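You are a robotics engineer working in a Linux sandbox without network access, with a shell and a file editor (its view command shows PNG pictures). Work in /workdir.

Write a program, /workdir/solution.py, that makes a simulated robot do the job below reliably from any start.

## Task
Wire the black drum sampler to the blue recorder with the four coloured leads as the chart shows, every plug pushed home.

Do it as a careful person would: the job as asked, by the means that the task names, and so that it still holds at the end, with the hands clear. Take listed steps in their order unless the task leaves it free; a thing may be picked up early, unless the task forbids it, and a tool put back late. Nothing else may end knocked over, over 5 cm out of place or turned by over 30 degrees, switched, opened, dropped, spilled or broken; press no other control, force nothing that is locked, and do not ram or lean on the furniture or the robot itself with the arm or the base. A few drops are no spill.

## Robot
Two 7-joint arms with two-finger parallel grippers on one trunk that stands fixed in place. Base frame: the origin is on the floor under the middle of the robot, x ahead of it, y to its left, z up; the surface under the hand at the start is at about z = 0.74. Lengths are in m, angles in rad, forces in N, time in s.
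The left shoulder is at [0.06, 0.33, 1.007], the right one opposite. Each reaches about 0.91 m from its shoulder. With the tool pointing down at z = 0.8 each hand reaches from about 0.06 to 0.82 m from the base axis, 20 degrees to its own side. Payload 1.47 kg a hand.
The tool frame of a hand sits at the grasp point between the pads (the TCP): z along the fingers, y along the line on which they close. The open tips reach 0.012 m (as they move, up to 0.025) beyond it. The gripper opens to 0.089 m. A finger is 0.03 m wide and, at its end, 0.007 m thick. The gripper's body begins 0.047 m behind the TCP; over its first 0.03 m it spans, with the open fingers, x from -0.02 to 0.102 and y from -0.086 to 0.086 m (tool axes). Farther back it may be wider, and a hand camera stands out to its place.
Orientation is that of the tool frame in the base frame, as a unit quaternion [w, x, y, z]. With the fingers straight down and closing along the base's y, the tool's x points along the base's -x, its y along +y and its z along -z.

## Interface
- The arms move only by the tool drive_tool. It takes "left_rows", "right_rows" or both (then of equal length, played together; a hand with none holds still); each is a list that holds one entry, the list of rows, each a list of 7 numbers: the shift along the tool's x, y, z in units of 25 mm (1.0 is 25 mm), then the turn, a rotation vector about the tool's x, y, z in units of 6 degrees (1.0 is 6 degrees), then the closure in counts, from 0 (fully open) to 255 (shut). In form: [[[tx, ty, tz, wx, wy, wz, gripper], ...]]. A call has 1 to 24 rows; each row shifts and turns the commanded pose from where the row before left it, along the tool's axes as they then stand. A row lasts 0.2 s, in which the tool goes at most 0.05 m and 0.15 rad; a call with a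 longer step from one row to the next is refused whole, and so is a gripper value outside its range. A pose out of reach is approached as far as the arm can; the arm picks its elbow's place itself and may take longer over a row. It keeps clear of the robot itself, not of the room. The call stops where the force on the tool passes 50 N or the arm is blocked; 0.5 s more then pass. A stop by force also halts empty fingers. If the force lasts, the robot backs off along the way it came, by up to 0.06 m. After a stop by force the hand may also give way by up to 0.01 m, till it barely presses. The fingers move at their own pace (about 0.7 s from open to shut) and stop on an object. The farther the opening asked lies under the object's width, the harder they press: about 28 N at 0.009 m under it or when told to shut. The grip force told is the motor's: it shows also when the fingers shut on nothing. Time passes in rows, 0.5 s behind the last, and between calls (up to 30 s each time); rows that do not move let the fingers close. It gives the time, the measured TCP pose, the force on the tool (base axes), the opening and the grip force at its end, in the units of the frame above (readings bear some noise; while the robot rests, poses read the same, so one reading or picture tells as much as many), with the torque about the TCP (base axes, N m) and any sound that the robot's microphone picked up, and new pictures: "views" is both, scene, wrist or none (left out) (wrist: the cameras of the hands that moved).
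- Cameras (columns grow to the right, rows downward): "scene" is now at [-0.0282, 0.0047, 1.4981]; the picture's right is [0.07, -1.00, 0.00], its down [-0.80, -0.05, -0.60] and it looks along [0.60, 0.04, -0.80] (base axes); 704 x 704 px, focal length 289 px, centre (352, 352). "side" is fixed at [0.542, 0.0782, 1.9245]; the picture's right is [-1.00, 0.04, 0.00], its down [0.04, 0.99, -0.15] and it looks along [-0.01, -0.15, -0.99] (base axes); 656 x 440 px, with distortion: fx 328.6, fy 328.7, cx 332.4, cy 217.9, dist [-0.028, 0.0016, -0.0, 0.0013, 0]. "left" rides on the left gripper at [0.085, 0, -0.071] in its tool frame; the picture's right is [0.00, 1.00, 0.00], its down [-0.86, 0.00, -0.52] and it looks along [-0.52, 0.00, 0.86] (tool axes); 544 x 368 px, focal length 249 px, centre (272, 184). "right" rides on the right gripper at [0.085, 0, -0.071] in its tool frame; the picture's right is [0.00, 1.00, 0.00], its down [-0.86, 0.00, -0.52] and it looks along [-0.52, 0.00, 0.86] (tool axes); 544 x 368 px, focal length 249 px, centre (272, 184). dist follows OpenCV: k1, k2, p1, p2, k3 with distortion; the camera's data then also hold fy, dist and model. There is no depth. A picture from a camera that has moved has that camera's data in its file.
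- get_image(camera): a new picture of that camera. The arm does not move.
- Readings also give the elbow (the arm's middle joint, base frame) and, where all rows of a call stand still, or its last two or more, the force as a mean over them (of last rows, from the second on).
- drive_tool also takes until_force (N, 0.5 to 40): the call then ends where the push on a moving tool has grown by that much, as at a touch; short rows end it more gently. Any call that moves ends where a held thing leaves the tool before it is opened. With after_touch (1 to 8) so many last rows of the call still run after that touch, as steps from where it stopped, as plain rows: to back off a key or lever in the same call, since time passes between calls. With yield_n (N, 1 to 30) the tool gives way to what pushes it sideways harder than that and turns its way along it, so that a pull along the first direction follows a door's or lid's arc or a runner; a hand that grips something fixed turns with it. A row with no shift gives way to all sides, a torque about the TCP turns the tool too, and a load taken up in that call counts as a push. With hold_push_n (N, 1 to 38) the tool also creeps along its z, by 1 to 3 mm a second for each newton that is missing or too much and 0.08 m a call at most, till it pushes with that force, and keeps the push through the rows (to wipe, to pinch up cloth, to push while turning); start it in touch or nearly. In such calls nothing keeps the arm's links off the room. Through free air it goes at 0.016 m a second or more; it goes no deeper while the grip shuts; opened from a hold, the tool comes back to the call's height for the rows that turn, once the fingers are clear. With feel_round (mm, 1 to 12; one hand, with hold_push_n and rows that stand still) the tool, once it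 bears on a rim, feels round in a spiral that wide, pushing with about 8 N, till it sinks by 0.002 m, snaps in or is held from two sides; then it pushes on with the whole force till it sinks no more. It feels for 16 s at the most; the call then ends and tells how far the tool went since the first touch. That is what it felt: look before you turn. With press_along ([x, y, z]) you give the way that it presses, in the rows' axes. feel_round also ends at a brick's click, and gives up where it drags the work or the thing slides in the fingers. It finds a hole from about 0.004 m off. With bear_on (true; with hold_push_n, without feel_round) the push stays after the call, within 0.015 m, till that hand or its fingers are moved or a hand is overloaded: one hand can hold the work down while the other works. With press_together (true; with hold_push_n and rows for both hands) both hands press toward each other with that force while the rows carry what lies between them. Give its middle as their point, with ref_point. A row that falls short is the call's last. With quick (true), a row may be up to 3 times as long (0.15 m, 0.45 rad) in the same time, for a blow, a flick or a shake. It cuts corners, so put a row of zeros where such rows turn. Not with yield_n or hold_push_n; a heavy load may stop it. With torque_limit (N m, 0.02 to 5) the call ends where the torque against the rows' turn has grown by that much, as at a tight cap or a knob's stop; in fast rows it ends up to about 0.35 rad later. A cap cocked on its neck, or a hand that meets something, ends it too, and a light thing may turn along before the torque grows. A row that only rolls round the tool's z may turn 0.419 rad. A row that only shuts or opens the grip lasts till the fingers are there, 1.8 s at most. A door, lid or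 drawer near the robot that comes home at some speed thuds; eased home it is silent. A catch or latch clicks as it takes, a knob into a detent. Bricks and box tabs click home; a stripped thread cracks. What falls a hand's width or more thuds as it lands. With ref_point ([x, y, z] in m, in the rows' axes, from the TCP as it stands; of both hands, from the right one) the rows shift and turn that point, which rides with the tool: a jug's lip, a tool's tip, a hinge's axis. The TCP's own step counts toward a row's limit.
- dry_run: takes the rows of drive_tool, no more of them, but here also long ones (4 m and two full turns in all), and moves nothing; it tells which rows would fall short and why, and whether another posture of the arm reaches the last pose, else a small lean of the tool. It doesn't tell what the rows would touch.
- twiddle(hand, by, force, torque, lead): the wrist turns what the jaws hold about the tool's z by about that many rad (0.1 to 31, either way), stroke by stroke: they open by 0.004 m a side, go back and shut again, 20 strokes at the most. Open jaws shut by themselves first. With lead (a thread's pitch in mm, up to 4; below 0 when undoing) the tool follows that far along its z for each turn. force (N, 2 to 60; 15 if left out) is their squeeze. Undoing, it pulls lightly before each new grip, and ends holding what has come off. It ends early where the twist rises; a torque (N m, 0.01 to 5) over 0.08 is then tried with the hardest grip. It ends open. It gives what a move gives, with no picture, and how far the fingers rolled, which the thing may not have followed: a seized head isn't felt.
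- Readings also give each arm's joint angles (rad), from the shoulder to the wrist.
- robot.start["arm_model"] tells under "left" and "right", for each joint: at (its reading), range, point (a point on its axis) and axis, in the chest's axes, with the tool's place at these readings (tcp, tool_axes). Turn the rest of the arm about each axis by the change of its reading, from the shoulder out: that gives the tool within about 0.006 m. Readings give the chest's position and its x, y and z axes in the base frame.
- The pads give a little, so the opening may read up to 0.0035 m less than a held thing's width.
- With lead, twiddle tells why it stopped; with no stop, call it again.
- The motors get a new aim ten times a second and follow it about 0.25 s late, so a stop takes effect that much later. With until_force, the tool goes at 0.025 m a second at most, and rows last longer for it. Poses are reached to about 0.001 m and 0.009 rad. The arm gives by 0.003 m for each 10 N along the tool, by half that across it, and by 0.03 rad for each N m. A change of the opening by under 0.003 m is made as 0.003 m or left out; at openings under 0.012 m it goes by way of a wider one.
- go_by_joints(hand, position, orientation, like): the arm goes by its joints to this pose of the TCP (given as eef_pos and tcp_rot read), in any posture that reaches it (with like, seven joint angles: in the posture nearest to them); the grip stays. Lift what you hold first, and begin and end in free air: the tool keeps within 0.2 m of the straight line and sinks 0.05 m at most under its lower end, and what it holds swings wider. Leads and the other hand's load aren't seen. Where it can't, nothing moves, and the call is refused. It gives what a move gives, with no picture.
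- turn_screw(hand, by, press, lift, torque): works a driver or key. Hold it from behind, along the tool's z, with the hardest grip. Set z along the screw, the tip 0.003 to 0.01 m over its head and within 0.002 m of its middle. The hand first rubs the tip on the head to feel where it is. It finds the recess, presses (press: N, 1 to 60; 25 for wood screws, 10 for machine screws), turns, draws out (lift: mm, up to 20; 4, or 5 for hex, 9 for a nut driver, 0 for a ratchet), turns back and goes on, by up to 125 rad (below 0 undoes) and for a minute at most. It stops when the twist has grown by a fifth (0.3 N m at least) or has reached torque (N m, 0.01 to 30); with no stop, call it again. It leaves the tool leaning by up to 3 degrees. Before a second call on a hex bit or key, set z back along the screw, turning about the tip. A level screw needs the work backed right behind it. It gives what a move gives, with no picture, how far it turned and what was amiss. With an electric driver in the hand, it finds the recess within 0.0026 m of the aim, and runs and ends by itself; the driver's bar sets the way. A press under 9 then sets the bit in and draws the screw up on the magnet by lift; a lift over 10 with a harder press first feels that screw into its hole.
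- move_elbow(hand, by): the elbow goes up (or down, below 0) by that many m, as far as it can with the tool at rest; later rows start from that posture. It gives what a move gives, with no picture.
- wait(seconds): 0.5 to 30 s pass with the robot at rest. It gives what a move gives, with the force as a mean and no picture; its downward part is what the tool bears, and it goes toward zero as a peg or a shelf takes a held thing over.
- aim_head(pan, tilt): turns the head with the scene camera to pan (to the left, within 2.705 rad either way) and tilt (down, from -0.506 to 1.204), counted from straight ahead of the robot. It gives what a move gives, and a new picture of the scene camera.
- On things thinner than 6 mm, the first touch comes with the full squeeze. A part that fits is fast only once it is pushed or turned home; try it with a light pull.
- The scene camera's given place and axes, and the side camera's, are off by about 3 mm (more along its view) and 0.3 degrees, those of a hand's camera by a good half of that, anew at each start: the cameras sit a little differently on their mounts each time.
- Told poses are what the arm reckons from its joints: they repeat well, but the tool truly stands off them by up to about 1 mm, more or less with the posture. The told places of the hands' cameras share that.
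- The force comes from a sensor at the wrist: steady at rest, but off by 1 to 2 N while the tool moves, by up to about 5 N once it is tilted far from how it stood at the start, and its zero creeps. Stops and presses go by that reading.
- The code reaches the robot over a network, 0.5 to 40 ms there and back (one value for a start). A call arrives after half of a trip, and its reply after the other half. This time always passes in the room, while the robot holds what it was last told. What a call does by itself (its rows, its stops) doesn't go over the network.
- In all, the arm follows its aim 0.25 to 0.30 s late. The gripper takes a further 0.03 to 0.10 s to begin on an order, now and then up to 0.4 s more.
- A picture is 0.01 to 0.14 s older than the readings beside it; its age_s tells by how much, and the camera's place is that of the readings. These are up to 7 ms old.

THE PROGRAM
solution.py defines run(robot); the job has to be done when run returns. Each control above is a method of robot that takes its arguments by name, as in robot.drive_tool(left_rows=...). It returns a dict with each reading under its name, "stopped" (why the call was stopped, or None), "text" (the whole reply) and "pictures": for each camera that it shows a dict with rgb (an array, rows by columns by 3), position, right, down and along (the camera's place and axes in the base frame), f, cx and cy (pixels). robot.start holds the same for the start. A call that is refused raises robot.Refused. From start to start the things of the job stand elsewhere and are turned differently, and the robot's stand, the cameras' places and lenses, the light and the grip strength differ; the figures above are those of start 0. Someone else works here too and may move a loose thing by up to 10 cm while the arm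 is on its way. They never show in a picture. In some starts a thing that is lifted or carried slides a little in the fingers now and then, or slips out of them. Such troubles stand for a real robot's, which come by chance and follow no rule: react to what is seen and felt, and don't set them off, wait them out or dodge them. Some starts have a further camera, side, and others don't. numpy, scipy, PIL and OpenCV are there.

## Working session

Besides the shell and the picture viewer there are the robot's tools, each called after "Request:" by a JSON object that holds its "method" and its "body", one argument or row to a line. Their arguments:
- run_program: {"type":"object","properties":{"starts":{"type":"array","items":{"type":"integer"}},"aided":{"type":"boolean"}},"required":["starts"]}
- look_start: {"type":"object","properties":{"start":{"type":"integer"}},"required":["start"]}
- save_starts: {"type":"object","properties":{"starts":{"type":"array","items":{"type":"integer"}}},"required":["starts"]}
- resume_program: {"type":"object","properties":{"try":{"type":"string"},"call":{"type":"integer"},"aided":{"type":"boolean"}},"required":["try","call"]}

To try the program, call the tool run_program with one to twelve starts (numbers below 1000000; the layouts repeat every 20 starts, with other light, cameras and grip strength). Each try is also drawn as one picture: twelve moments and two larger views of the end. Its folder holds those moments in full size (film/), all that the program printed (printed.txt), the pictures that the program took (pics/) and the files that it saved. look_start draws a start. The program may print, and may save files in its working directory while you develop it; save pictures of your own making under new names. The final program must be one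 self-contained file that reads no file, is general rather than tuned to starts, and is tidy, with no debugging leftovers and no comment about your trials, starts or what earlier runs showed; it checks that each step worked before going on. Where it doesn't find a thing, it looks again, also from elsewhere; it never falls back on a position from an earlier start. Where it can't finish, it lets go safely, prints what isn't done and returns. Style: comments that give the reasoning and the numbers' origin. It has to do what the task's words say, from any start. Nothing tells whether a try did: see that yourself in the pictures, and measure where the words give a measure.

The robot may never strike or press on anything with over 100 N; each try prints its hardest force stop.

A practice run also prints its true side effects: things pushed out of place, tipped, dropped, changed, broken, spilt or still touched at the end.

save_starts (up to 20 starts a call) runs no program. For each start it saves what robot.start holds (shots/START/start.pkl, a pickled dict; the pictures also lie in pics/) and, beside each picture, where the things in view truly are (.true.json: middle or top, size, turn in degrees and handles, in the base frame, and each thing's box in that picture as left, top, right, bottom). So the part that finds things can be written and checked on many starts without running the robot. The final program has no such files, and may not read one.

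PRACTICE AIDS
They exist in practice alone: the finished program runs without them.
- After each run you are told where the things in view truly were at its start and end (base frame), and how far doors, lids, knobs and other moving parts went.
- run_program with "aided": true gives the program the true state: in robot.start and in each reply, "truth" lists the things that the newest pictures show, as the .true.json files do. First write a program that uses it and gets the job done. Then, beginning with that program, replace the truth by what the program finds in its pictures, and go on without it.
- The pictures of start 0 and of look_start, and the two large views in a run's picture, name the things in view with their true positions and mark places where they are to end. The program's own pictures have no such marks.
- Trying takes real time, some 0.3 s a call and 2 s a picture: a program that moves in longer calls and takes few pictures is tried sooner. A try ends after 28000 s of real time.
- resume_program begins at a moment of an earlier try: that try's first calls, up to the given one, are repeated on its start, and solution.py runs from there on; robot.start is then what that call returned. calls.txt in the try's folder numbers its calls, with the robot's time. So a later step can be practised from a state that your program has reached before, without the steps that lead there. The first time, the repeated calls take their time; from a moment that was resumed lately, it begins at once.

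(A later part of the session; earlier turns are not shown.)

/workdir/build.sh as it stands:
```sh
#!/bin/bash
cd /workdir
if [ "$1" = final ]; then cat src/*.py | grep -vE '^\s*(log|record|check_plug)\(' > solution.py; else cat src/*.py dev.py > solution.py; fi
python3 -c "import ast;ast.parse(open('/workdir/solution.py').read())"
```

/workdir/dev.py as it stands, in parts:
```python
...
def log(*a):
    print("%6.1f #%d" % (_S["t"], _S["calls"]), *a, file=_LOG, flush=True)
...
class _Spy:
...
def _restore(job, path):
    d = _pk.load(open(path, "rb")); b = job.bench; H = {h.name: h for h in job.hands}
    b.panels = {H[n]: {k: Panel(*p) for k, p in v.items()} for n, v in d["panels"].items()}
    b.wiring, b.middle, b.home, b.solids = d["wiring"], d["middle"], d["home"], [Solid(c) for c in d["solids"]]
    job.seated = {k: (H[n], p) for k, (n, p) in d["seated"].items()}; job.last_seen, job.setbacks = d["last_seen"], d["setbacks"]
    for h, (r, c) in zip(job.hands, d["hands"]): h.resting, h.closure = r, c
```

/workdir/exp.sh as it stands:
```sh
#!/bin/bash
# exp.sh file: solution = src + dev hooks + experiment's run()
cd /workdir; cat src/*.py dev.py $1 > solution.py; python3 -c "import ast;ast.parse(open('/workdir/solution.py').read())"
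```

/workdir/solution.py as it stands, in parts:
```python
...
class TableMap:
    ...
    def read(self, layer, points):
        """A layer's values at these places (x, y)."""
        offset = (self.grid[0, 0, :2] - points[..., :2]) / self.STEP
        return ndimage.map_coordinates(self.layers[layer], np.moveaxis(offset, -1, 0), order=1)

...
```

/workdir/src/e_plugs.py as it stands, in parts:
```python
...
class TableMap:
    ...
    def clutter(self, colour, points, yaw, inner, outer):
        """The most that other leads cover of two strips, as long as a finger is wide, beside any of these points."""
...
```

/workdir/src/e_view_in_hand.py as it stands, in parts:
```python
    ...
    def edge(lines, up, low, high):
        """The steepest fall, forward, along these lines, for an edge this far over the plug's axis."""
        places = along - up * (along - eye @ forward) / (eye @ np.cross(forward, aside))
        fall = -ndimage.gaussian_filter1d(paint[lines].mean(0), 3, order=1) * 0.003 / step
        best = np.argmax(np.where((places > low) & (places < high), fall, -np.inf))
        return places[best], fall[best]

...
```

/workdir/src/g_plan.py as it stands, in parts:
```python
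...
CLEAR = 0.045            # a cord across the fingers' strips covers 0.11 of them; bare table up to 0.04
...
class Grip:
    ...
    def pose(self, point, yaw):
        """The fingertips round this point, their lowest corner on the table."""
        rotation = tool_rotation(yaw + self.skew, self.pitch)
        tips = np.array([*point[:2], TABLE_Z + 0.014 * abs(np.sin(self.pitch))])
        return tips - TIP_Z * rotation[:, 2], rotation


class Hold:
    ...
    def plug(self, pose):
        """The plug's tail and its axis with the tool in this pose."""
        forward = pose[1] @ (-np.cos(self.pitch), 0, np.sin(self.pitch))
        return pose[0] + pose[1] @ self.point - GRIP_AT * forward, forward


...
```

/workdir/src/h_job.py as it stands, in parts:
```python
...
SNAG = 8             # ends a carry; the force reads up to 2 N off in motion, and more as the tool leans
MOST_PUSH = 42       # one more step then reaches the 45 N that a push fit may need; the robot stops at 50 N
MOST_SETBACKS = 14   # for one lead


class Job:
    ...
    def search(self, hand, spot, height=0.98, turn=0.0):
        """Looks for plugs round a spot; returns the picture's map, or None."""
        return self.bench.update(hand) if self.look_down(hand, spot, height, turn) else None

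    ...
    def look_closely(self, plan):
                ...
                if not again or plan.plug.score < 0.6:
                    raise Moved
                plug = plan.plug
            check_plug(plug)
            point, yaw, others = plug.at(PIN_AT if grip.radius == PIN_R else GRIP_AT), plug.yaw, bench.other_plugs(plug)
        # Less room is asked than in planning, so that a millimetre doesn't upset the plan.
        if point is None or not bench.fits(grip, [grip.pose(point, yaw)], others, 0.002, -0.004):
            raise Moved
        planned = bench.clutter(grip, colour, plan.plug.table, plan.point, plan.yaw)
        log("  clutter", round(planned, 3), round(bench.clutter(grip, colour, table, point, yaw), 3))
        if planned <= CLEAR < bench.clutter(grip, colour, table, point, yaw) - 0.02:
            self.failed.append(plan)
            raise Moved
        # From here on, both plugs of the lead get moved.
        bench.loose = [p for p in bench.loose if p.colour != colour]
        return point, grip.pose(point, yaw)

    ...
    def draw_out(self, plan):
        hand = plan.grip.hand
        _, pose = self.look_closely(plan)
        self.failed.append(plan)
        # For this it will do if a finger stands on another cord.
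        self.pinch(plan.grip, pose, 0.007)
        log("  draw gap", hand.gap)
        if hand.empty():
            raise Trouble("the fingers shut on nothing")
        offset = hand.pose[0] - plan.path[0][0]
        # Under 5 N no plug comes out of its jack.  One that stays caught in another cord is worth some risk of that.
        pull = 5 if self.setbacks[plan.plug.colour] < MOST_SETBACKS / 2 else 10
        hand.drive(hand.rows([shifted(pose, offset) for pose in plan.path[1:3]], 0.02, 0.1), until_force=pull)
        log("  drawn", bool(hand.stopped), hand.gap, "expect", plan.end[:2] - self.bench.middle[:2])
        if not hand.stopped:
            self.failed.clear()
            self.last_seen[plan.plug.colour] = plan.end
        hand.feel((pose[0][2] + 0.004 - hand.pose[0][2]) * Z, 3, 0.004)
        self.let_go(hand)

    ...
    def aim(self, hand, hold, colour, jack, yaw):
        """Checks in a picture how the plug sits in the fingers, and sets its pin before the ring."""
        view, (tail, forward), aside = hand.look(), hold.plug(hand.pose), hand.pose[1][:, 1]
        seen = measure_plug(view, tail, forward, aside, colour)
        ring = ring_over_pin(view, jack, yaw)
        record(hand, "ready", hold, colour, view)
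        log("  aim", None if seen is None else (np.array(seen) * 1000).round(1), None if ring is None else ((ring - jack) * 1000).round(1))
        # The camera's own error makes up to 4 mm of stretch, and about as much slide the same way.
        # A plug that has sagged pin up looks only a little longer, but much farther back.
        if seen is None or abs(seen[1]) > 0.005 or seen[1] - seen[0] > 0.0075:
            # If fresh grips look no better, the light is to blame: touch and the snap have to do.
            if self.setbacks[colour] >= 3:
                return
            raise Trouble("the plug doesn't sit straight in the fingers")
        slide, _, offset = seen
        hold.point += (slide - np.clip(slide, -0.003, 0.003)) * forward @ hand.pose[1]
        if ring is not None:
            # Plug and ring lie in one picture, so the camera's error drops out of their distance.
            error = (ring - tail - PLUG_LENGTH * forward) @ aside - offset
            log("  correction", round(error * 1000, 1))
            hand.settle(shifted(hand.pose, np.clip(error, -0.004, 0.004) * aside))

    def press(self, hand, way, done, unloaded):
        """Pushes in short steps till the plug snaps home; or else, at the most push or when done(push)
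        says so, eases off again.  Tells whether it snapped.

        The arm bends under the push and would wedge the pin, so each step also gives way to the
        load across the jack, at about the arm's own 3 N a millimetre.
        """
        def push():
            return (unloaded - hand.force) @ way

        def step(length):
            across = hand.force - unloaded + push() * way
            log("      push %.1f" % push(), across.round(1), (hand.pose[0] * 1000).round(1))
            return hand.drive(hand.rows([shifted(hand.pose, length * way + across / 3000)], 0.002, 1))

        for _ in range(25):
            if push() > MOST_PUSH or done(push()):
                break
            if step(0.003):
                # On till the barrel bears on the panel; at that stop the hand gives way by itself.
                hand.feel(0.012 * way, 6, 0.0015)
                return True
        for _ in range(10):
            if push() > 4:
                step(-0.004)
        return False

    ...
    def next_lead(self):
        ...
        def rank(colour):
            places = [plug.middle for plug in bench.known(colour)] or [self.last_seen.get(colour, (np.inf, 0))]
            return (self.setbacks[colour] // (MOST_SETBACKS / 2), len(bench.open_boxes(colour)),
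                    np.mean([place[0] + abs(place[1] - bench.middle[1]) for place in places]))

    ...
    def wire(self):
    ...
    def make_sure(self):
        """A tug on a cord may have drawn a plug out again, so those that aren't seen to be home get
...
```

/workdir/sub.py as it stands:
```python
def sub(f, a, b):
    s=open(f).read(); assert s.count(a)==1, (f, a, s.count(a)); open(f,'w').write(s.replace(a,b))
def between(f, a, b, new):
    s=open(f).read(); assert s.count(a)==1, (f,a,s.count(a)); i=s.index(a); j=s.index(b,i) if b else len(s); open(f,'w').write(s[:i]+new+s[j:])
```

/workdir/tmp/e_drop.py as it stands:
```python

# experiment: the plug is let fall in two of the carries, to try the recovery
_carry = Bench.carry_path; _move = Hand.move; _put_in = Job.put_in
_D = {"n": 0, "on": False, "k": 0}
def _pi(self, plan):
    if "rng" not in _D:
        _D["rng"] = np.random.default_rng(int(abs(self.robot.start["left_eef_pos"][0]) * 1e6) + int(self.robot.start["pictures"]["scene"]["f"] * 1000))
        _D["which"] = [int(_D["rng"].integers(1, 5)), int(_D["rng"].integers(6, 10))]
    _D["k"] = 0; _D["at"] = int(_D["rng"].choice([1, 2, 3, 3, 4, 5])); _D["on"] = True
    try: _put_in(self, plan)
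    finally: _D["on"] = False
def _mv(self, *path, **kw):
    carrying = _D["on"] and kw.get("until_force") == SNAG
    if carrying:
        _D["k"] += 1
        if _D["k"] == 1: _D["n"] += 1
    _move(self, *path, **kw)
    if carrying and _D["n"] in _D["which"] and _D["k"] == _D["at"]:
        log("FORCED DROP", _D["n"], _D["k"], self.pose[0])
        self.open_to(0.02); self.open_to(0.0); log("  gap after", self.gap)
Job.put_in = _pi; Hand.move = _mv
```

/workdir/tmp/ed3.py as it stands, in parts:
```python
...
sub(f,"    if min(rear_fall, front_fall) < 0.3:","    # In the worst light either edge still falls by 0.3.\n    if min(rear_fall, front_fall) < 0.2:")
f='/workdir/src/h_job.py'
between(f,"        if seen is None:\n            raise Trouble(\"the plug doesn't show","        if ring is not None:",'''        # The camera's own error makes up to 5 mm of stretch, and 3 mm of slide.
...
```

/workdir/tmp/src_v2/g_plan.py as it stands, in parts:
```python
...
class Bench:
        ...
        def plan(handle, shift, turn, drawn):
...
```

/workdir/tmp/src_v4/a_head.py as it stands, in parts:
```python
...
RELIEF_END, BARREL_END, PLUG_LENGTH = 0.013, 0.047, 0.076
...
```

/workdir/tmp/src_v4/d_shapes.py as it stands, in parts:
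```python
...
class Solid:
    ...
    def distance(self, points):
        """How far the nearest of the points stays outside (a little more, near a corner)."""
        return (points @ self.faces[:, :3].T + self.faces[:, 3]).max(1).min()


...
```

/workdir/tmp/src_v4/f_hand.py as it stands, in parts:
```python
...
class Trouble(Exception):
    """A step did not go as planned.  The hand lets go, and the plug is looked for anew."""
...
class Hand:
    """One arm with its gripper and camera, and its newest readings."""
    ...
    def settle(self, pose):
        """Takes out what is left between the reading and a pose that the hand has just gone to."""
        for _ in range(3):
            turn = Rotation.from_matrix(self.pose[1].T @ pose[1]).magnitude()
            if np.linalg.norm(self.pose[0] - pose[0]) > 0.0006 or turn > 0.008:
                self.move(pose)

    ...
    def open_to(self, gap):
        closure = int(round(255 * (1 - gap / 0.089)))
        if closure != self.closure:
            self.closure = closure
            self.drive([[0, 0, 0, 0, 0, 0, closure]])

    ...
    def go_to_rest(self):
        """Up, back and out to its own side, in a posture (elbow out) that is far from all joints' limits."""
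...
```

Request:
{"method": "run_program", "body": {
  "starts": [1,6,9,14],
  "aided": true
}}

```text
start 1: the program ran to its end; ended at 248 s after 161 calls; force stops 0; side effects: none; picture: runs/027_start1/film.png
truly, at the start (base frame, m): red lead middle [0.562, 0.445, 0.743]; red plug middle [0.709, 0.438, 0.747], turned -104.0 degrees; red plug middle [0.696, 0.384, 0.747], turned -104.0 degrees; yellow lead middle [0.586, -0.217, 0.743]; yellow plug middle [0.732, -0.234, 0.747], turned -107.0 degrees; yellow plug middle [0.716, -0.287, 0.747], turned -107.0 degrees; green lead middle [0.515, 0.208, 0.743]; green plug middle [0.645, 0.277, 0.747], turned -73.0 degrees; green plug middle [0.662, 0.223, 0.747], turned -73.0 degrees; white lead middle [0.67, -0.337, 0.743]; white plug middle [0.812, -0.376, 0.747], turned -116.0 degrees; white plug middle [0.787, -0.426, 0.747], turned -116.0 degrees
truly, at the end (base frame, m): red lead middle [0.562, 0.445, 0.743]; red plug middle [0.709, 0.438, 0.747], turned -104.0 degrees; red plug middle [0.696, 0.384, 0.747], turned -104.0 degrees; yellow lead middle [0.586, -0.217, 0.743]; yellow plug middle [0.732, -0.234, 0.747], turned -107.0 degrees; yellow plug middle [0.716, -0.287, 0.747], turned -107.0 degrees; green lead middle [0.576, -0.053, 0.769]; green plug middle [0.633, 0.085, 0.785], turned -89.0 degrees; green plug middle [0.633, -0.164, 0.785], turned -91.0 degrees; white lead middle [0.67, -0.337, 0.743]; white plug middle [0.812, -0.376, 0.747], turned -116.0 degrees; white plug middle [0.787, -0.426, 0.747], turned -116.0 degrees; black pickup middle [0.516, -0.66, 0.755], turned -90.0 degrees; gold pickup middle [0.516, -0.75, 0.755], turned -90.0 degrees; pickup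 ring middle [0.626, -0.66, 0.744], turned -90.0 degrees; pickup ring middle [0.626, -0.75, 0.744], turned -90.0 degrees
green lead: the plug has slipped; trying again
Not done: the red lead is not in the sampler.
Not done: the red lead is not in the recorder.
Not done: the yellow lead is not in the sampler.
Not done: the yellow lead is not in the recorder.
Not done: the white lead is not in the sampler.
Not done: the white lead is not in the recorder.

start 6: the program ran to its end; ended at 253 s after 163 calls; force stops 0; side effects: none; picture: runs/027_start6/film.png
truly, at the start (base frame, m): red lead middle [0.406, 0.223, 0.743]; red plug middle [0.534, 0.296, 0.747], turned -71.0 degrees; red plug middle [0.552, 0.244, 0.747], turned -71.0 degrees; yellow lead middle [0.469, -0.363, 0.743]; yellow plug middle [0.616, -0.356, 0.747], turned -98.0 degrees; yellow plug middle [0.608, -0.411, 0.747], turned -98.0 degrees; green lead middle [0.381, 0.127, 0.743]; green plug middle [0.513, 0.192, 0.747], turned -74.0 degrees; green plug middle [0.528, 0.139, 0.747], turned -75.0 degrees; white lead middle [0.386, -0.576, 0.743]; white plug middle [0.506, -0.491, 0.747], turned -65.0 degrees; white plug middle [0.53, -0.542, 0.747], turned -65.0 degrees; wiring chart middle [0.728, 0.025, 0.873], turned -90.0 degrees
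truly, at the end (base frame, m): red lead middle [0.406, 0.223, 0.743]; red plug middle [0.534, 0.296, 0.747], turned -71.0 degrees; red plug middle [0.552, 0.244, 0.747], turned -71.0 degrees; yellow lead middle [0.469, -0.363, 0.743]; yellow plug middle [0.616, -0.356, 0.747], turned -98.0 degrees; yellow plug middle [0.608, -0.411, 0.747], turned -98.0 degrees; green lead middle [0.424, -0.152, 0.77]; green plug middle [0.483, -0.015, 0.785], turned -89.0 degrees; green plug middle [0.483, -0.265, 0.785], turned -90.0 degrees; white lead middle [0.386, -0.576, 0.743]; white plug middle [0.506, -0.491, 0.747], turned -65.0 degrees; white plug middle [0.53, -0.542, 0.747], turned -65.0 degrees; black pickup middle [0.366, -0.76, 0.755], turned -90.0 degrees; pickup ring middle [0.476, -0.76, 0.744], turned -90.0 degrees; gold pickup middle [0.366, -0.85, 0.755], turned -90.0 degrees; tailpiece middle [0.596, -0.79, 0.746], turned -90.0 degrees
truly, parts that move: second window handle turns from 0 (shut) to 90 (open) degrees: 0 at the start, 0 to 0 on the way, 0 at the end
green lead: the plug has slipped; trying again
Not done: the red lead is not in the sampler.
Not done: the red lead is not in the recorder.
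Not done: the yellow lead is not in the sampler.
Not done: the yellow lead is not in the recorder.
Not done: the white lead is not in the sampler.
Not done: the white lead is not in the recorder.

start 9: the program ran to its end; ended at 248 s after 178 calls; force stops 0; side effects: none; picture: runs/027_start9/film.png
truly, at the start (base frame, m): red lead middle [0.58, 0.457, 0.743]; red plug middle [0.722, 0.496, 0.747], turned -85.0 degrees; red plug middle [0.727, 0.44, 0.747], turned -85.0 degrees; yellow lead middle [0.379, -0.12, 0.742]; yellow plug middle [0.52, -0.081, 0.747], turned -85.0 degrees; yellow plug middle [0.525, -0.136, 0.747], turned -85.0 degrees; green lead middle [0.449, 0.375, 0.743]; green plug middle [0.591, 0.338, 0.747], turned -115.0 degrees; green plug middle [0.568, 0.288, 0.747], turned -115.0 degrees; white lead middle [0.453, -0.396, 0.743]; white plug middle [0.586, -0.333, 0.747], turned -75.0 degrees; white plug middle [0.6, -0.387, 0.747], turned -75.0 degrees; wiring chart middle [0.823, 0.193, 0.873], turned -91.0 degrees
truly, at the end (base frame, m): red lead middle [0.58, 0.457, 0.743]; red plug middle [0.722, 0.496, 0.747], turned -85.0 degrees; red plug middle [0.727, 0.44, 0.747], turned -85.0 degrees; yellow lead middle [0.465, 0.092, 0.762]; yellow plug middle [0.583, 0.005, 0.785], turned -90.0 degrees; yellow plug middle [0.583, 0.175, 0.785], turned -90.0 degrees; green lead middle [0.449, 0.375, 0.743]; green plug middle [0.591, 0.338, 0.747], turned -115.0 degrees; green plug middle [0.568, 0.288, 0.747], turned -115.0 degrees; white lead middle [0.453, -0.396, 0.743]; white plug middle [0.586, -0.333, 0.747], turned -75.0 degrees; white plug middle [0.6, -0.387, 0.747], turned -75.0 degrees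; black pickup middle [0.466, -0.61, 0.755], turned -90.0 degrees; gold pickup middle [0.466, -0.7, 0.755], turned -90.0 degrees; pickup ring middle [0.576, -0.61, 0.744], turned -90.0 degrees; pickup ring middle [0.576, -0.7, 0.744], turned -90.0 degrees
yellow lead: the plug has slipped; trying again
Not done: the red lead is not in the sampler.
Not done: the red lead is not in the recorder.
Not done: the green lead is not in the sampler.
Not done: the green lead is not in the recorder.
Not done: the white lead is not in the sampler.
Not done: the white lead is not in the recorder.

start 14: the program ran to its end; ended at 243 s after 154 calls; force stops 0; side effects: none; picture: runs/027_start14/film.png
truly, at the start (base frame, m): red lead middle [0.518, 0.545, 0.743]; red plug middle [0.665, 0.555, 0.747], turned -97.0 degrees; red plug middle [0.658, 0.5, 0.747], turned -97.0 degrees; yellow lead middle [0.387, -0.122, 0.743]; yellow plug middle [0.533, -0.109, 0.747], turned -96.0 degrees; yellow plug middle [0.528, -0.164, 0.747], turned -96.0 degrees; green lead middle [0.366, 0.285, 0.743]; green plug middle [0.482, 0.376, 0.747], turned -63.0 degrees; green plug middle [0.508, 0.326, 0.747], turned -63.0 degrees; white lead middle [0.456, -0.285, 0.743]; white plug middle [0.6, -0.255, 0.747], turned -89.0 degrees; white plug middle [0.601, -0.311, 0.747], turned -89.0 degrees; wiring chart middle [0.774, 0.206, 0.873], turned -89.0 degrees
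truly, at the end (base frame, m): red lead middle [0.518, 0.545, 0.743]; red plug middle [0.665, 0.555, 0.747], turned -97.0 degrees; red plug middle [0.658, 0.5, 0.747], turned -97.0 degrees; yellow lead middle [0.387, -0.122, 0.743]; yellow plug middle [0.533, -0.109, 0.747], turned -96.0 degrees; yellow plug middle [0.528, -0.164, 0.747], turned -96.0 degrees; green lead middle [0.426, 0.059, 0.771]; green plug middle [0.533, -0.065, 0.785], turned -90.0 degrees; green plug middle [0.533, 0.185, 0.785], turned -90.0 degrees; white lead middle [0.456, -0.285, 0.743]; white plug middle [0.6, -0.255, 0.747], turned -89.0 degrees; white plug middle [0.601, -0.311, 0.747], turned -89.0 degrees; black pickup middle [0.416, -0.56, 0.755], turned -90.0 degrees; gold pickup middle [0.416, -0.65, 0.755], turned -90.0 degrees; pickup ring middle [0.526, -0.56, 0.744], turned -90.0 degrees; pickup ring middle [0.526, -0.65, 0.744], turned -90.0 degrees
truly, parts that move: second window handle turns from 0 (shut) to 90 (open) degrees: 0 at the start, 0 to 0 on the way, 0 at the end
green lead: the plug has slipped; trying again
Not done: the red lead is not in the sampler.
Not done: the red lead is not in the recorder.
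Not done: the yellow lead is not in the sampler.
Not done: the yellow lead is not in the recorder.
Not done: the white lead is not in the sampler.
Not done: the white lead is not in the recorder.
```

```bash
cd /workdir && for s in 1 6 9 14; do echo == $s; grep -E "FORCED|gap after|NUDGE|PRESS|pressed|pushed|TROUBLE|sunk|FEEL|snap|inspect|picture check" runs/027_start$s/log.txt | cut -c1-130; done
```

```text
== 1
  83.7 #54 FORCED TILT
  85.7 #56   gap after 0.0
  85.7 #56 TROUBLE green the plug has slipped
 125.8 #84 FORCED EARLY END
 132.9 #91   pushed False 19.7
 134.1 #92   NUDGE True [ 0.  -0.1  0. ] [ 0.5 -1.7 -2.3]
 141.8 #98   PRESS HOME green sampler 0.008 gap 0.0088
 147.8 #104    > drive_tool heard: snap
 149.1 #105   pressed 0.001600495742032991
 198.4 #128 FORCED FREE NUDGE
 200.2 #129   NUDGE False [0.8 5.2 0.8] [ 0.2 -0.5  0.1]
 208.7 #136   FEEL ROUND 2.5
 212.1 #137   sunk to 17.9
 220.0 #145    > drive_tool heard: snap
 221.1 #146   pushed True 30.8
 233.3 #154 inspect sampler {'g': -0.8}
 242.3 #159 inspect recorder {'g': -0.0}
== 6
  86.5 #53 FORCED TILT
  88.4 #55   gap after 0.0
  88.4 #55 TROUBLE green the plug has slipped
 130.1 #81 FORCED EARLY END
 135.1 #86   pushed False 17.1
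 136.3 #87   NUDGE True [0.  0.3 0. ] [-0.7 -0.6 -0.2]
 146.9 #96   PRESS HOME green sampler 0.008 gap 0.0063
 156.8 #106    > drive_tool heard: snap
 157.9 #107   pressed 0.009599628962178627
 213.1 #135 FORCED FREE NUDGE
 214.8 #136   NUDGE False [-0.4  5.2  0.4] [-0.4 -0.1 -0.2]
 226.9 #147    > drive_tool heard: snap
 228.4 #148   pushed True 29.3
 240.9 #156 inspect sampler {'g': 0.6}
 249.1 #161 inspect recorder {'g': 0.7}
== 9
  72.8 #54 FORCED TILT
  74.8 #56   gap after 0.0
  74.8 #56 TROUBLE yellow the plug has slipped
 118.6 #86 FORCED EARLY END
 127.4 #94   pushed False 16.5
 129.1 #95   NUDGE True [0.  0.5 0.1] [-0.5 -0.4 -1.2]
 143.3 #107   PRESS HOME yellow recorder 0.008 gap 0.0068
 150.4 #114    > drive_tool heard: snap
 151.7 #115   pressed 0.011497666910424184
 202.1 #143 FORCED FREE NUDGE
 203.9 #144   NUDGE False [-0.5  4.1 -0.3] [ 0.4 -0.2 -0.6]
 222.6 #162    > drive_tool heard: snap
 223.9 #163   pushed True 26.4
 234.5 #170 inspect sampler {'y': -1.7}
 243.4 #176 inspect recorder {'y': 2.5}
== 14
  81.9 #54 FORCED TILT
  84.2 #56   gap after 0.0
  84.2 #56 TROUBLE green the plug has slipped
 127.7 #87 FORCED EARLY END
 129.8 #89   FEEL ROUND 2.4
 138.8 #90   sunk to 22.5
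 144.7 #96    > drive_tool heard: snap
 146.1 #97   pushed True 32.6
 197.4 #122 FORCED FREE NUDGE
 199.3 #123   NUDGE False [ 0.2  5.6 -0.3] [ 0.2  0.2 -0.4]
 215.4 #138    > drive_tool heard: snap
 216.7 #139   pushed True 31.7
 229.1 #147 inspect sampler {'g': -2.5}
 238.2 #152 inspect recorder {'g': -1.0}
```

```bash
cd /workdir && cat > tmp/e_tilt.py <<'E'

# experiment: resume before the tilt, picture check ignored once
_move = Hand.move; _put_in = Job.put_in; _aim = Job.aim
_D = {"n": 0, "on": False, "k": 0}
def _pi(self, plan):
    _D["k"] = 0; _D["on"] = True
    try: _put_in(self, plan)
    finally: _D["on"] = False
def _mv(self, *path, **kw):
    carrying = _D["on"] and kw.get("until_force") == SNAG
    if carrying:
        _D["k"] += 1
        if _D["k"] == 1: _D["n"] += 1
    _move(self, *path, **kw)
    if carrying and _D["n"] == 1 and _D["k"] == 4:
        log("FORCED TILT"); self.open_to(0.02); self.open_to(0.0); log("  gap after", self.gap)
def _am(self, *a):
    try: _aim(self, *a)
    except Trouble:
        log("  (picture check would have caught it)")
        if _D["n"] != 1: raise
Job.put_in = _pi; Hand.move = _mv; Job.aim = _am
def run(robot):
    job = Job(_Spy(robot)); _restore(job, "/workdir/runs/026_start6/state0370.pkl")
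    job.wire(); job.make_sure()
    for h in job.hands: h.go_to_rest()
E
./exp.sh tmp/e_tilt.py; ls tmp/e*.py; grep -n "_restore" tmp/e*.py | head -3
```

```text
tmp/e1.py
tmp/e2.py
tmp/e20.py
tmp/e3.py
tmp/e4.py
tmp/e_drop.py
tmp/e_looks.py
tmp/e_nudge.py
tmp/e_plugs_v3.py
tmp/e_resume.py
tmp/e_tilt.py
tmp/ed1.py
tmp/ed2.py
tmp/ed3.py
tmp/e_tilt.py:24:    job = Job(_Spy(robot)); _restore(job, "/workdir/runs/026_start6/state0370.pkl")
```

Request:
{"method": "resume_program", "body": {
  "try": "026_start6",
  "call": 370,
  "aided": true
}}

```text
start 6: the program ran to its end; ended at 977 s after 181 calls; force stops 0; side effects: none; picture: runs/028_start6/film.png
truly, at the start (base frame, m): red lead middle [0.406, 0.223, 0.743]; red plug middle [0.534, 0.296, 0.747], turned -71.0 degrees; red plug middle [0.552, 0.244, 0.747], turned -71.0 degrees; yellow lead middle [0.469, -0.363, 0.743]; yellow plug middle [0.616, -0.356, 0.747], turned -98.0 degrees; yellow plug middle [0.608, -0.411, 0.747], turned -98.0 degrees; green lead middle [0.381, 0.127, 0.743]; green plug middle [0.513, 0.192, 0.747], turned -74.0 degrees; green plug middle [0.528, 0.139, 0.747], turned -75.0 degrees; white lead middle [0.386, -0.576, 0.743]; white plug middle [0.506, -0.491, 0.747], turned -65.0 degrees; white plug middle [0.53, -0.542, 0.747], turned -65.0 degrees; wiring chart middle [0.728, 0.025, 0.873], turned -90.0 degrees
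truly, at the end (base frame, m): red lead middle [0.385, -0.068, 0.765]; red plug middle [0.483, -0.225, 0.785], turned -90.0 degrees; red plug middle [0.483, 0.065, 0.785], turned -91.0 degrees; yellow lead middle [0.342, -0.105, 0.761]; yellow plug middle [0.483, -0.145, 0.785], turned -90.0 degrees; yellow plug middle [0.439, 0.001, 0.748], turned -44.0 degrees; green lead middle [0.427, -0.152, 0.766]; green plug middle [0.483, -0.015, 0.785], turned -90.0 degrees; green plug middle [0.483, -0.265, 0.785], turned -90.0 degrees; white lead middle [0.356, -0.115, 0.765]; white plug middle [0.483, -0.185, 0.785], turned -90.0 degrees; white plug middle [0.483, -0.055, 0.785], turned -90.0 degrees; black pickup middle [0.366, -0.76, 0.755], turned -90.0 degrees; pickup ring middle [0.476, -0.76, 0.744], turned -90.0 degrees; gold pickup middle [0.366, -0.85, 0.755], turned -90.0 degrees; tailpiece middle [0.596, -0.79, 0.746], turned -90.0 degrees
truly, parts that move: second window handle turns from 0 (shut) to 90 (open) degrees: 0 at the start, 0 to 0 on the way, 0 at the end
yellow lead: the plug has slipped; trying again
yellow lead: no way was found to take the plug; trying again
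yellow lead: no way was found to take the plug; trying again
yellow lead: no way was found to take the plug; trying again
yellow lead: no way was found to take the plug; trying again
yellow lead: the pin did not find the jack; trying again
```

```bash
cd /workdir && grep -vE "push [0-9-]|seen-true" runs/028_start6/log.txt | cut -c1-150 | tail -50
```

```text
 673.7 #36   clutter 0.038 0.203
 673.7 #36   moved
 680.9 #39 TROUBLE yellow no way was found to take the plug
 685.5 #42 yellow sampler Draw d 0.045 left at [-0.057  0.121] 0.56 skew 0.35 pitch 0 along -0.062 
 694.4 #44   clutter 0.034 0.097
 694.4 #44   moved
 698.7 #48 yellow sampler Draw d 0.045 left at [-0.058  0.121] 0.56 skew 0 pitch 0 along -0.077 
 708.0 #50   clutter 0.037 0.209
 708.0 #50   moved
 714.7 #53 TROUBLE yellow no way was found to take the plug
 719.0 #56 yellow sampler Draw d 0.045 left at [-0.057  0.121] 0.55 skew 0.35 pitch 0 along -0.062 
 727.6 #58   clutter 0.036 0.093
 727.6 #58   moved
 731.9 #62 yellow sampler Draw d 0.045 left at [-0.058  0.121] 0.56 skew 0.35 pitch 0 along -0.077 
 740.0 #64   clutter 0.024 0.179
 740.0 #64   moved
 760.3 #70 TROUBLE yellow no way was found to take the plug
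 766.2 #73 yellow sampler Draw d 0.045 left at [-0.059  0.12 ] 0.55 skew 0.35 pitch 0 along -0.063 
 773.1 #75   clutter 0.044 0.066
 773.1 #75   moved
 777.9 #79 yellow sampler Draw d 0.045 left at [-0.058  0.121] 0.56 skew 0 pitch 0 along -0.077 
 786.4 #81   clutter 0.033 0.197
 786.4 #81   moved
 791.6 #84 TROUBLE yellow no way was found to take the plug
 796.6 #87 yellow sampler Draw d 0.045 left at [-0.059  0.12 ] 0.55 skew 0.35 pitch 0 along -0.063 
 804.5 #89   clutter 0.042 0.059
 813.0 #95   felt table at 0.4 True
 814.7 #97   draw gap 0.0048
 818.9 #98   drawn True 0.0048 expect [-0.121 -0.101]
 834.0 #106 yellow sampler Insertion i 0.045 left at [-0.088  0.135] 0.87 skew 0 pitch 0 along 0.024 0.0
 837.8 #108   clutter 0.001 0.007
 844.8 #112   felt table at 0.4 True
 846.5 #114   gap 0.0137
 858.3 #120    ready true [0.439, 0.026, 0.785] true-model [-5.  -0.4  0.2] yaw 13.0 tilt 82 gap 0.0137
 858.3 #120   aim [-3.5 -5.3  1.4] [ 0.   0.2 -2.3]
 866.4 #126   FEEL ROUND 4.4
 869.6 #127    > STOP stopped in row 4 (left hand): it sank and bears again, or is held from two sides; the commanded pose is now the measured one
 869.6 #127   sunk to 11.3
 869.6 #127   pushed False 11.3
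 884.6 #135 TROUBLE yellow the pin did not find the jack
 901.5 #144 yellow sampler Draw d 1 left at [-0.077  0.136] 0.69 skew 0 pitch 0 along 0.024 
 906.1 #146   clutter 0.172 0.153
 915.4 #153   felt table at 5.3 True
 921.7 #155   draw gap 0.0147
 926.7 #156   drawn True 0.0032 expect [-0.102  0.167]
 950.0 #166 yellow sampler Draw h 0.045 right at [-0.058  0.096] 0.76 skew -0.7 pitch 0 along -0.143 
 954.7 #169   clutter 0.042 0.097
 954.7 #169   moved
 963.4 #174 inspect sampler {'r': 0.4, 'g': -0.8, 'w': 0.4}
 971.9 #179 inspect recorder {'r': 0.7, 'y': 0.7, 'g': 0.4, 'w': 0.9}
```

```bash
cd /workdir && python3 - <<'E'
from sub import *
h='src/h_job.py'
between(h,'''        # The camera's own error makes up to 4 mm of stretch''','''    def press(self''','''        # A plug that has sunk in the fingers with its pin up looks only a little longer, but far back.
        if seen is None or abs(seen[1]) > 0.012 or seen[1] - seen[0] > 0.0075:
            # If fresh grips look no better, the light is to blame: touch and the snap have to do.
            if self.setbacks[colour] >= BY_TOUCH:
                return
            raise Trouble("the plug doesn't sit straight in the fingers")
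        slide, stretch, offset = seen
        position, rotation = hand.pose
        if ring is not None:
            # Plug and ring lie in one picture, so the camera's error drops out of their distance.
            error = (ring - tail - PLUG_LENGTH * forward) @ aside - offset
            log("  correction", round(error * 1000, 1))
            position = position + np.clip(error, -0.004, 0.004) * aside
        # The camera's own error makes up to 3 mm of slide and 4.5 mm of stretch.  More is a tilt: seen at
        # 45 degrees, a plug looks shorter by the height that its barrel's front lies under its tail.
        if abs(stretch) > 0.0045:
            # Leaning back farther than this, the fingers would meet the box's top edge.
            tilt = max(-stretch / BARREL_END, -0.14 - hold.pitch)
            log("  LEVEL", round(np.degrees(tilt), 1))
            levelled = rotation @ Rotation.from_rotvec(-tilt * Y).as_matrix()
            position, rotation = position + (rotation - levelled) @ hold.point, levelled
            hold.pitch += tilt
        hold.point += (slide - np.clip(slide, -0.003, 0.003)) * forward @ hand.pose[1]
        hand.settle((position, rotation))

''')
sub(h,'''MOST_SETBACKS = 14   # for one lead
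''','''BY_TOUCH = 3         # after so many setbacks with a lead, a doubtful picture no longer holds the hand back
MOST_SETBACKS = 24   # for one lead; after each third of them, the other leads get their turn
''')
sub(h,'''        if planned <= CLEAR < bench.clutter(grip, colour, table, point, yaw) - 0.02:
''','''        if self.setbacks[colour] < BY_TOUCH and planned <= CLEAR < bench.clutter(grip, colour, table, point, yaw) - 0.02:
''')
sub(h,"< MOST_SETBACKS / 2 else 10","< MOST_SETBACKS / 3 else 10")
sub(h,"// (MOST_SETBACKS / 2)","// (MOST_SETBACKS / 3)")
sub(h,'''        planned = bench.clutter(grip, colour, plan.plug.table, plan.point, plan.yaw)
        log("  clutter", round(planned, 3), round(bench.clutter(grip, colour, table, point, yaw), 3))
        if self.setbacks[colour] < BY_TOUCH and planned <= CLEAR < bench.clutter(grip, colour, table, point, yaw) - 0.02:
''','''        planned = bench.clutter(grip, colour, plan.plug.table, plan.point, plan.yaw)
        found = bench.clutter(grip, colour, table, point, yaw)
        log("  clutter", round(planned, 3), round(found, 3))
        if planned <= CLEAR < found - 0.02 and self.setbacks[colour] < BY_TOUCH:
''')
sub('tmp/e_drop.py','self.open_to(0.02); self','self.open_to(0.03); self')
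E
cat > tmp/e_res5.py <<'E'
def run(robot):
    job = Job(_Spy(robot)); _restore(job, "/workdir/runs/026_start5/state0247.pkl")
    job.wire(); job.make_sure()
    for h in job.hands: h.go_to_rest()
    print(sorted(job.bench.home))
E
./exp.sh tmp/e_res5.py
```

```text
(no output)
```

Request:
{"method": "resume_program", "body": {
  "try": "026_start5",
  "call": 247,
  "aided": true
}}

```text
start 5: the program ran to its end; ended at 1195 s after 475 calls; force stops 0; side effects: none; picture: runs/029_start5/film.png
truly, at the start (base frame, m): red lead middle [0.535, 0.355, 0.743]; red plug middle [0.666, 0.422, 0.747], turned -74.0 degrees; red plug middle [0.682, 0.368, 0.747], turned -74.0 degrees; yellow lead middle [0.465, -0.303, 0.744]; yellow plug middle [0.604, -0.242, 0.747], turned -76.0 degrees; yellow plug middle [0.607, -0.299, 0.747], turned -75.0 degrees; green lead middle [0.361, 0.278, 0.743]; green plug middle [0.502, 0.319, 0.747], turned -81.0 degrees; green plug middle [0.508, 0.261, 0.747], turned -86.0 degrees; white lead middle [0.396, -0.378, 0.743]; white plug middle [0.534, -0.36, 0.747], turned -97.0 degrees; white plug middle [0.546, -0.412, 0.747], turned -95.0 degrees
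truly, at the end (base frame, m): red lead middle [0.426, 0.022, 0.776]; red plug middle [0.533, -0.124, 0.785], turned -91.0 degrees; red plug middle [0.533, 0.165, 0.785], turned -89.0 degrees; yellow lead middle [0.416, 0.0, 0.765]; yellow plug middle [0.533, 0.125, 0.785], turned 90.0 degrees; yellow plug middle [0.533, -0.045, 0.785], turned -90.0 degrees; green lead middle [0.477, -0.057, 0.767]; green plug middle [0.533, -0.165, 0.785], turned -90.0 degrees; green plug middle [0.533, 0.085, 0.785], turned -90.0 degrees; white lead middle [0.411, -0.012, 0.776]; white plug middle [0.533, 0.045, 0.785], turned 90.0 degrees; white plug middle [0.533, -0.085, 0.785], turned 90.0 degrees; black pickup middle [0.416, -0.66, 0.755], turned -90.0 degrees; pickup ring middle [0.526, -0.66, 0.744], turned -90.0 degrees; gold pickup middle [0.416, -0.75, 0.755], turned -90.0 degrees; pickup ring middle [0.526, -0.75, 0.744], turned -90.0 degrees
truly, parts that move: second window handle turns from 0 (shut) to 90 (open) degrees: 0 at the start, 0 to 0 on the way, 0 at the end
white lead: no way was found to take the plug; trying again
white lead: the right hand did not get where it should: stopped in row 1 (right hand): the force on the tool changed by as much as was asked; the commanded pose now lies on the row's line, as far along as the tool got; trying again
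white lead: the right hand did not get where it should: stopped in row 2 (right hand): the force on the tool changed by as much as was asked; the commanded pose now lies on the row's line, as far along as the tool got; trying again
white lead: the right hand did not get where it should: stopped in row 2 (right hand): the force on the tool changed by as much as was asked; the commanded pose now lies on the row's line, as far along as the tool got; trying again
white lead: no way was found to take the plug; trying again
white lead: no way was found to take the plug; trying again
[('green', 'recorder'), ('green', 'sampler'), ('red', 'recorder'), ('red', 'sampler'), ('white', 'recorder'), ('white', 'sampler'), ('yellow', 'recorder'), ('yellow', 'sampler')]
```

```bash
cd /workdir; grep -vE "push [0-9-]|seen-true|clutter|correction|felt table at -?[01]|  gap|snap" runs/029_start5/log.txt | cut -c1-140 | head -70
```

```text
   0.0 #0 /workdir/runs/029_start5
 401.0 #5 yellow sampler Insertion i 0.045 right at [-0.021 -0.342] -0.49 skew 0 pitch 0 along 0.024 0.0
 444.2 #19    ready true [0.493, 0.126, 0.786] true-model [-2.4 -0.3  1.3] yaw 197.0 tilt 81 gap 0.0135
 444.2 #19   aim [-2.  -7.1  2. ] [ 0.   0.5 -4.5]
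 444.2 #19   LEVEL 8.6
 462.3 #36   pushed True 30.4
 469.3 #41 white recorder Insertion i 0.045 right at [-0.108 -0.369] -1.29 skew 0 pitch 0 along 0.024 0.0
 473.0 #44   moved
 477.0 #48 white recorder Insertion i 0.045 right at [-0.152 -0.257] -1.39 skew 0 pitch 0 along 0.024 0.0
 506.3 #64    ready true [0.496, -0.084, 0.784] true-model [ 1.8 -0.  -1. ] yaw 179.0 tilt 90 gap 0.0135
 506.3 #64   aim [-1.2 -2.6  1.9] [ 0.   0.5 -3.7]
 524.7 #82   pushed True 27.1
 534.1 #91 white sampler Draw d 1 right at [-0.083 -0.144] -1.09 skew 0 pitch 0 along 0.024 
 540.9 #93   moved
 546.8 #100 white sampler Draw d 1 right at [-0.085 -0.145] -1.09 skew 0 pitch 0 along 0.024 
 551.4 #102   moved
 557.1 #109 white sampler Draw d 1 right at [-0.085 -0.145] -1.09 skew 0 pitch 0 along 0.024 
 573.4 #120   draw gap 0.0141
 578.6 #121   drawn True 0.0141 expect [-0.088 -0.215]
 596.2 #132 white sampler Draw d 0.045 right at [-0.087 -0.175] -1.13 skew 0 pitch 0 along 0.067 
 600.7 #134   moved
 603.4 #137 TROUBLE white no way was found to take the plug
 613.1 #146 white sampler Insertion i 1 right at [-0.086 -0.176] -1.13 skew 0.4 pitch 0.28 along 0.024 0.0
 637.0 #159 TROUBLE white the right hand did not get where it should: stopped in row 1 (right hand): the force on the tool changed by as muc
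 658.7 #174 white sampler Draw d 1 right at [-0.079 -0.171] -1.1 skew 0.35 pitch 0.4 along 0.024 
 662.6 #176   moved
 671.2 #186 white sampler Draw d 1 right at [-0.08  -0.171] -1.11 skew 0.35 pitch 0.4 along 0.024 
 683.9 #194   draw gap 0.0135
 686.9 #195   drawn True 0.0135 expect [-0.082 -0.211]
 705.2 #209 white sampler Insertion i 1 right at [-0.076 -0.167] -1.08 skew 0.4 pitch 0 along 0.024 0.0
 745.9 #223 TROUBLE white the right hand did not get where it should: stopped in row 2 (right hand): the force on the tool changed by as muc
 762.0 #232 white sampler Draw d 1 right at [-0.069 -0.164] -0.94 skew 0.35 pitch 0 along 0.024 
 776.4 #241   draw gap 0.0135
 777.8 #242   drawn True 0.0135 expect [-0.061 -0.234]
 789.1 #250 white sampler Insertion i 1 right at [-0.065 -0.161] -0.91 skew 0 pitch 0.14 along 0.024 0.0
 837.7 #265 TROUBLE white the right hand did not get where it should: stopped in row 2 (right hand): the force on the tool changed by as muc
 851.0 #274 red sampler Insertion i 0.045 left at [0.132 0.364] 0.27 skew 0 pitch 0.14 along 0.024 0.0
 887.9 #289    ready true [0.492, 0.167, 0.785] true-model [-0.6 -0.8 -0. ] yaw 0.0 tilt 90 gap 0.0141
 887.9 #289   aim [-0.2  0.9  0. ] [ 0. -1. -0.]
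 904.0 #304   pushed True 31.3
 913.7 #313 red recorder Insertion i 0.045 left at [-0.005  0.386] 0.39 skew 0 pitch 0 along 0.024 0.0
 964.2 #333    ready true [0.495, -0.124, 0.786] true-model [ 0.5 -1.5  1.1] yaw -1.0 tilt 93 gap 0.0135
 964.2 #333   aim [2.6 3.  0.1] [ 0.  -0.8  0.2]
 981.2 #349   pushed True 27.7
 998.5 #360 TROUBLE white no way was found to take the plug
1007.1 #366 white sampler Draw h 0.045 right at [-0.054 -0.148] -0.97 skew 0 pitch 0 along -0.117 
1022.1 #375   felt table at 4.7 True
1023.8 #377   draw gap 0.0036
1030.7 #378   drawn True 0.0036 expect [ 0.029 -0.414]
1040.7 #381   HOOKED [ 0.403 -0.118  0.864] [ 2.8  3.2 -4.1]
1061.3 #400 TROUBLE white no way was found to take the plug
1065.4 #403 white sampler Draw h 0.045 right at [-0.033 -0.116] -0.61 skew 0 pitch 0 along -0.088 
1078.5 #411   draw gap 0.0027
1090.6 #412   drawn False 0.0027 expect [ 0.061 -0.314]
1105.2 #420 white sampler Insertion i 0.045 right at [-0.006 -0.247] -0.39 skew 0.4 pitch 0.28 along 0.024 0.0
1146.9 #440    ready true [0.494, 0.047, 0.783] true-model [ 0.1  0.4 -1.5] yaw 180.0 tilt 89 gap 0.0135
1146.9 #440   aim [-6.1 -5.1  2.1] [ 0.   0.8 -3.7]
1146.9 #440   LEVEL 6.2
1167.4 #459   pushed True 25.8
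1180.6 #467 inspect sampler {'r': -1.0, 'y': -1.0, 'g': -1.5, 'w': -0.8}
1191.4 #473 inspect recorder {'r': 1.3, 'y': 1.6, 'g': 1.3, 'w': 1.6}
```

```bash
cd /workdir && python3 - <<'E'
from sub import *
h='src/h_job.py'
sub(h,'''        # The camera's own error makes up to 3 mm of slide and 4.5 mm of stretch.  More is a tilt: seen at
        # 45 degrees, a plug looks shorter by the height that its barrel's front lies under its tail.
        if abs(stretch) > 0.0045:
''','''        # The camera's own error makes up to 3 mm of slide and 4.5 mm of stretch, and a plug that sits high
        # or low shows more slide than stretch.  The rest is a tilt: seen at 45 degrees, a plug looks
        # shorter by the height that its barrel's front lies under its tail.
        if abs(stretch) > max(0.0045, abs(slide)):
''')
E
./build.sh final; awk 'length>120{print FNR": "length}' solution.py
python3 - <<'E'
import ast,re,builtins
src=open('/workdir/solution.py').read(); t=ast.parse(src)
loads={n.id for n in ast.walk(t) if isinstance(n,ast.Name) and isinstance(n.ctx,ast.Load)}
attrs={n.attr for n in ast.walk(t) if isinstance(n,ast.Attribute) and isinstance(n.ctx,ast.Load)}
stores={n.id for n in ast.walk(t) if isinstance(n,ast.Name) and isinstance(n.ctx,ast.Store)}
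defs={n.name for n in ast.walk(t) if isinstance(n,(ast.FunctionDef,ast.ClassDef))}
args={a.arg for n in ast.walk(t) if isinstance(n,ast.arguments) for a in n.args+([n.vararg] if n.vararg else [])+([n.kwarg] if n.kwarg else [])}
imps={a.asname or a.name for n in ast.walk(t) if isinstance(n,(ast.Import,ast.ImportFrom)) for a in n.names}
exc={n.name for n in ast.walk(t) if isinstance(n,ast.ExceptHandler)}
print('undefined',loads-stores-defs-args-imps-exc-set(dir(builtins)))
print('unused defs',defs-loads-attrs,'unused imports',imps-loads,'unused globals',{x for x in stores if x.isupper()}-loads)
print('unused attrs',{n.attr for n in ast.walk(t) if isinstance(n,ast.Attribute) and isinstance(n.ctx,ast.Store)}-attrs)
for f in ast.walk(t):
    if isinstance(f,ast.FunctionDef):
        L={n.id for n in ast.walk(f) if isinstance(n,ast.Name) and isinstance(n.ctx,ast.Load)}
        S={n.id for n in ast.walk(f) if isinstance(n,ast.Name) and isinstance(n.ctx,ast.Store)}|{a.arg for a in f.args.args}
        u={x for x in S-L if not x.startswith('_') and x!='self'}
        if u: print(f.name,u)
print([l for l in src.split('\n') if re.search(r'\b(log|record|check_plug|open|truth)\(|trial|start \d|earlier',l) and 'np.log' not in l])
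print(len(re.findall(r'\n{4,}',src)), repr(src[-60:]))
E
sed -n '/def aim/,/def withdraw/p' solution.py
```

```text
undefined set()
unused defs {'__init__'} unused imports set() unused globals {'STEP'}
unused attrs {'inward'}
['            trials = np.array([[*(seed + shift * heading(yaw))[:2], yaw]', '            scores = self.likeness(colour, trials)', '                pose = self.centred(colour, trials[scores.argmax()])', '                pose = pose if score > 0.6 * scores.max() else trials[scores.argmax()]', '        trials = np.array([(*(point + aside * heading(yaw + np.pi / 2))[:2], yaw + turn)', '        scores = self.ridge(colour, trials, np.arange(-14, 15, 2))', '        return np.array([*trials[scores.argmax(), :2], point[2]]) if scores.max() > 0.25 else None']
0 'home in the {box}.")\n\n\ndef run(robot):\n    Job(robot).run()\n'
    def aim(self, hand, hold, colour, jack, yaw):
        """Checks in a picture how the plug sits in the fingers, and sets its pin before the ring."""
        view, (tail, forward), aside = hand.look(), hold.plug(hand.pose), hand.pose[1][:, 1]
        seen = measure_plug(view, tail, forward, aside, colour)
        ring = ring_over_pin(view, jack, yaw)
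        # A plug that has sunk in the fingers with its pin up looks only a little longer, but far back.
        if seen is None or abs(seen[1]) > 0.012 or seen[1] - seen[0] > 0.0075:
            # If fresh grips look no better, the light is to blame: touch and the snap have to do.
            if self.setbacks[colour] >= BY_TOUCH:
                return
            raise Trouble("the plug doesn't sit straight in the fingers")
        slide, stretch, offset = seen
        position, rotation = hand.pose
        if ring is not None:
            # Plug and ring lie in one picture, so the camera's error drops out of their distance.
            error = (ring - tail - PLUG_LENGTH * forward) @ aside - offset
            position = position + np.clip(error, -0.004, 0.004) * aside
        # The camera's own error makes up to 3 mm of slide and 4.5 mm of stretch, and a plug that sits high
        # or low shows more slide than stretch.  The rest is a tilt: seen at 45 degrees, a plug looks
        # shorter by the height that its barrel's front lies under its tail.
        if abs(stretch) > max(0.0045, abs(slide)):
            # Leaning back farther than this, the fingers would meet the box's top edge.
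            tilt = max(-stretch / BARREL_END, -0.14 - hold.pitch)
            levelled = rotation @ Rotation.from_rotvec(-tilt * Y).as_matrix()
            position, rotation = position + (rotation - levelled) @ hold.point, levelled
            hold.pitch += tilt
        hold.point += (slide - np.clip(slide, -0.003, 0.003)) * forward @ hand.pose[1]
        hand.settle((position, rotation))

    def press(self, hand, way, done, unloaded):
        """Pushes in short steps till the plug snaps home; or else, at the most push or when done(push)
        says so, eases off again.  Tells whether it snapped.

        The arm bends under the push and would wedge the pin, so each step also gives way to the
        load across the jack, at about the arm's own 3 N a millimetre.
        """
        def push():
            return (unloaded - hand.force) @ way

        def step(length):
            across = hand.force - unloaded + push() * way
            return hand.drive(hand.rows([shifted(hand.pose, length * way + across / 3000)], 0.002, 1))

        for _ in range(25):
            if push() > MOST_PUSH or done(push()):
                break
            if step(0.003):
                # On till the barrel bears on the panel; at that stop the hand gives way by itself.
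                hand.feel(0.012 * way, 6, 0.0015)
                return True
        for _ in range(10):
            if push() > 4:
                step(-0.004)
        return False

    def push_in(self, hand, hold, jack, yaw):
        """Pushes the held plug into its jack; tells whether it snapped home."""
        way, ready, unloaded = heading(yaw), hand.pose, hand.force

        def depth():
            tail, forward = hold.plug(hand.pose)
            return (tail + PLUG_LENGTH * forward - jack) @ way

        def done(push):
            # The depth is good to 4 mm, and the first 17 mm of a jack take under 8 N.  At 6 mm past
            # home the fingers have slid along the barrel and are about to meet the panel.
            return (push > 12 and depth() < 0.012) or depth() > PIN_LENGTH + 0.006

        hand.feel((READY + 0.012) * way, 5, 0.002)
        snapped = self.press(hand, way, done, unloaded)
        if not snapped and depth() < 0.012:
            snapped = hand.drive([[0, 0, 0, 0, 0, 0, hand.closure]] * 4, hold_push_n=10, feel_round=4,
                                 press_along=(hand.pose[1].T @ way).tolist())
            # A pin that has found the hole runs through the easy part at once.  If the hand has gone
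            # less far, the plug has only turned in the fingers, and a hard push would lever it out.
            if not snapped and depth() > 0.016:
                snapped = self.press(hand, way, done, unloaded)
        if not snapped and (depth() < 0.016 or not self.held_in_jack(hand, way)):
            hand.move(ready, step=0.005)
            raise Trouble("the pin did not find the jack")
        return snapped

    def held_in_jack(self, hand, way):
        """A pin that is in resists a nudge to the side."""
        start = hand.pose
        hand.feel(0.005 * np.cross(Z, way), 4, 0.001)
        held = bool(hand.stopped)
        hand.move(start)
        return held

    def withdraw(self, hand):
```

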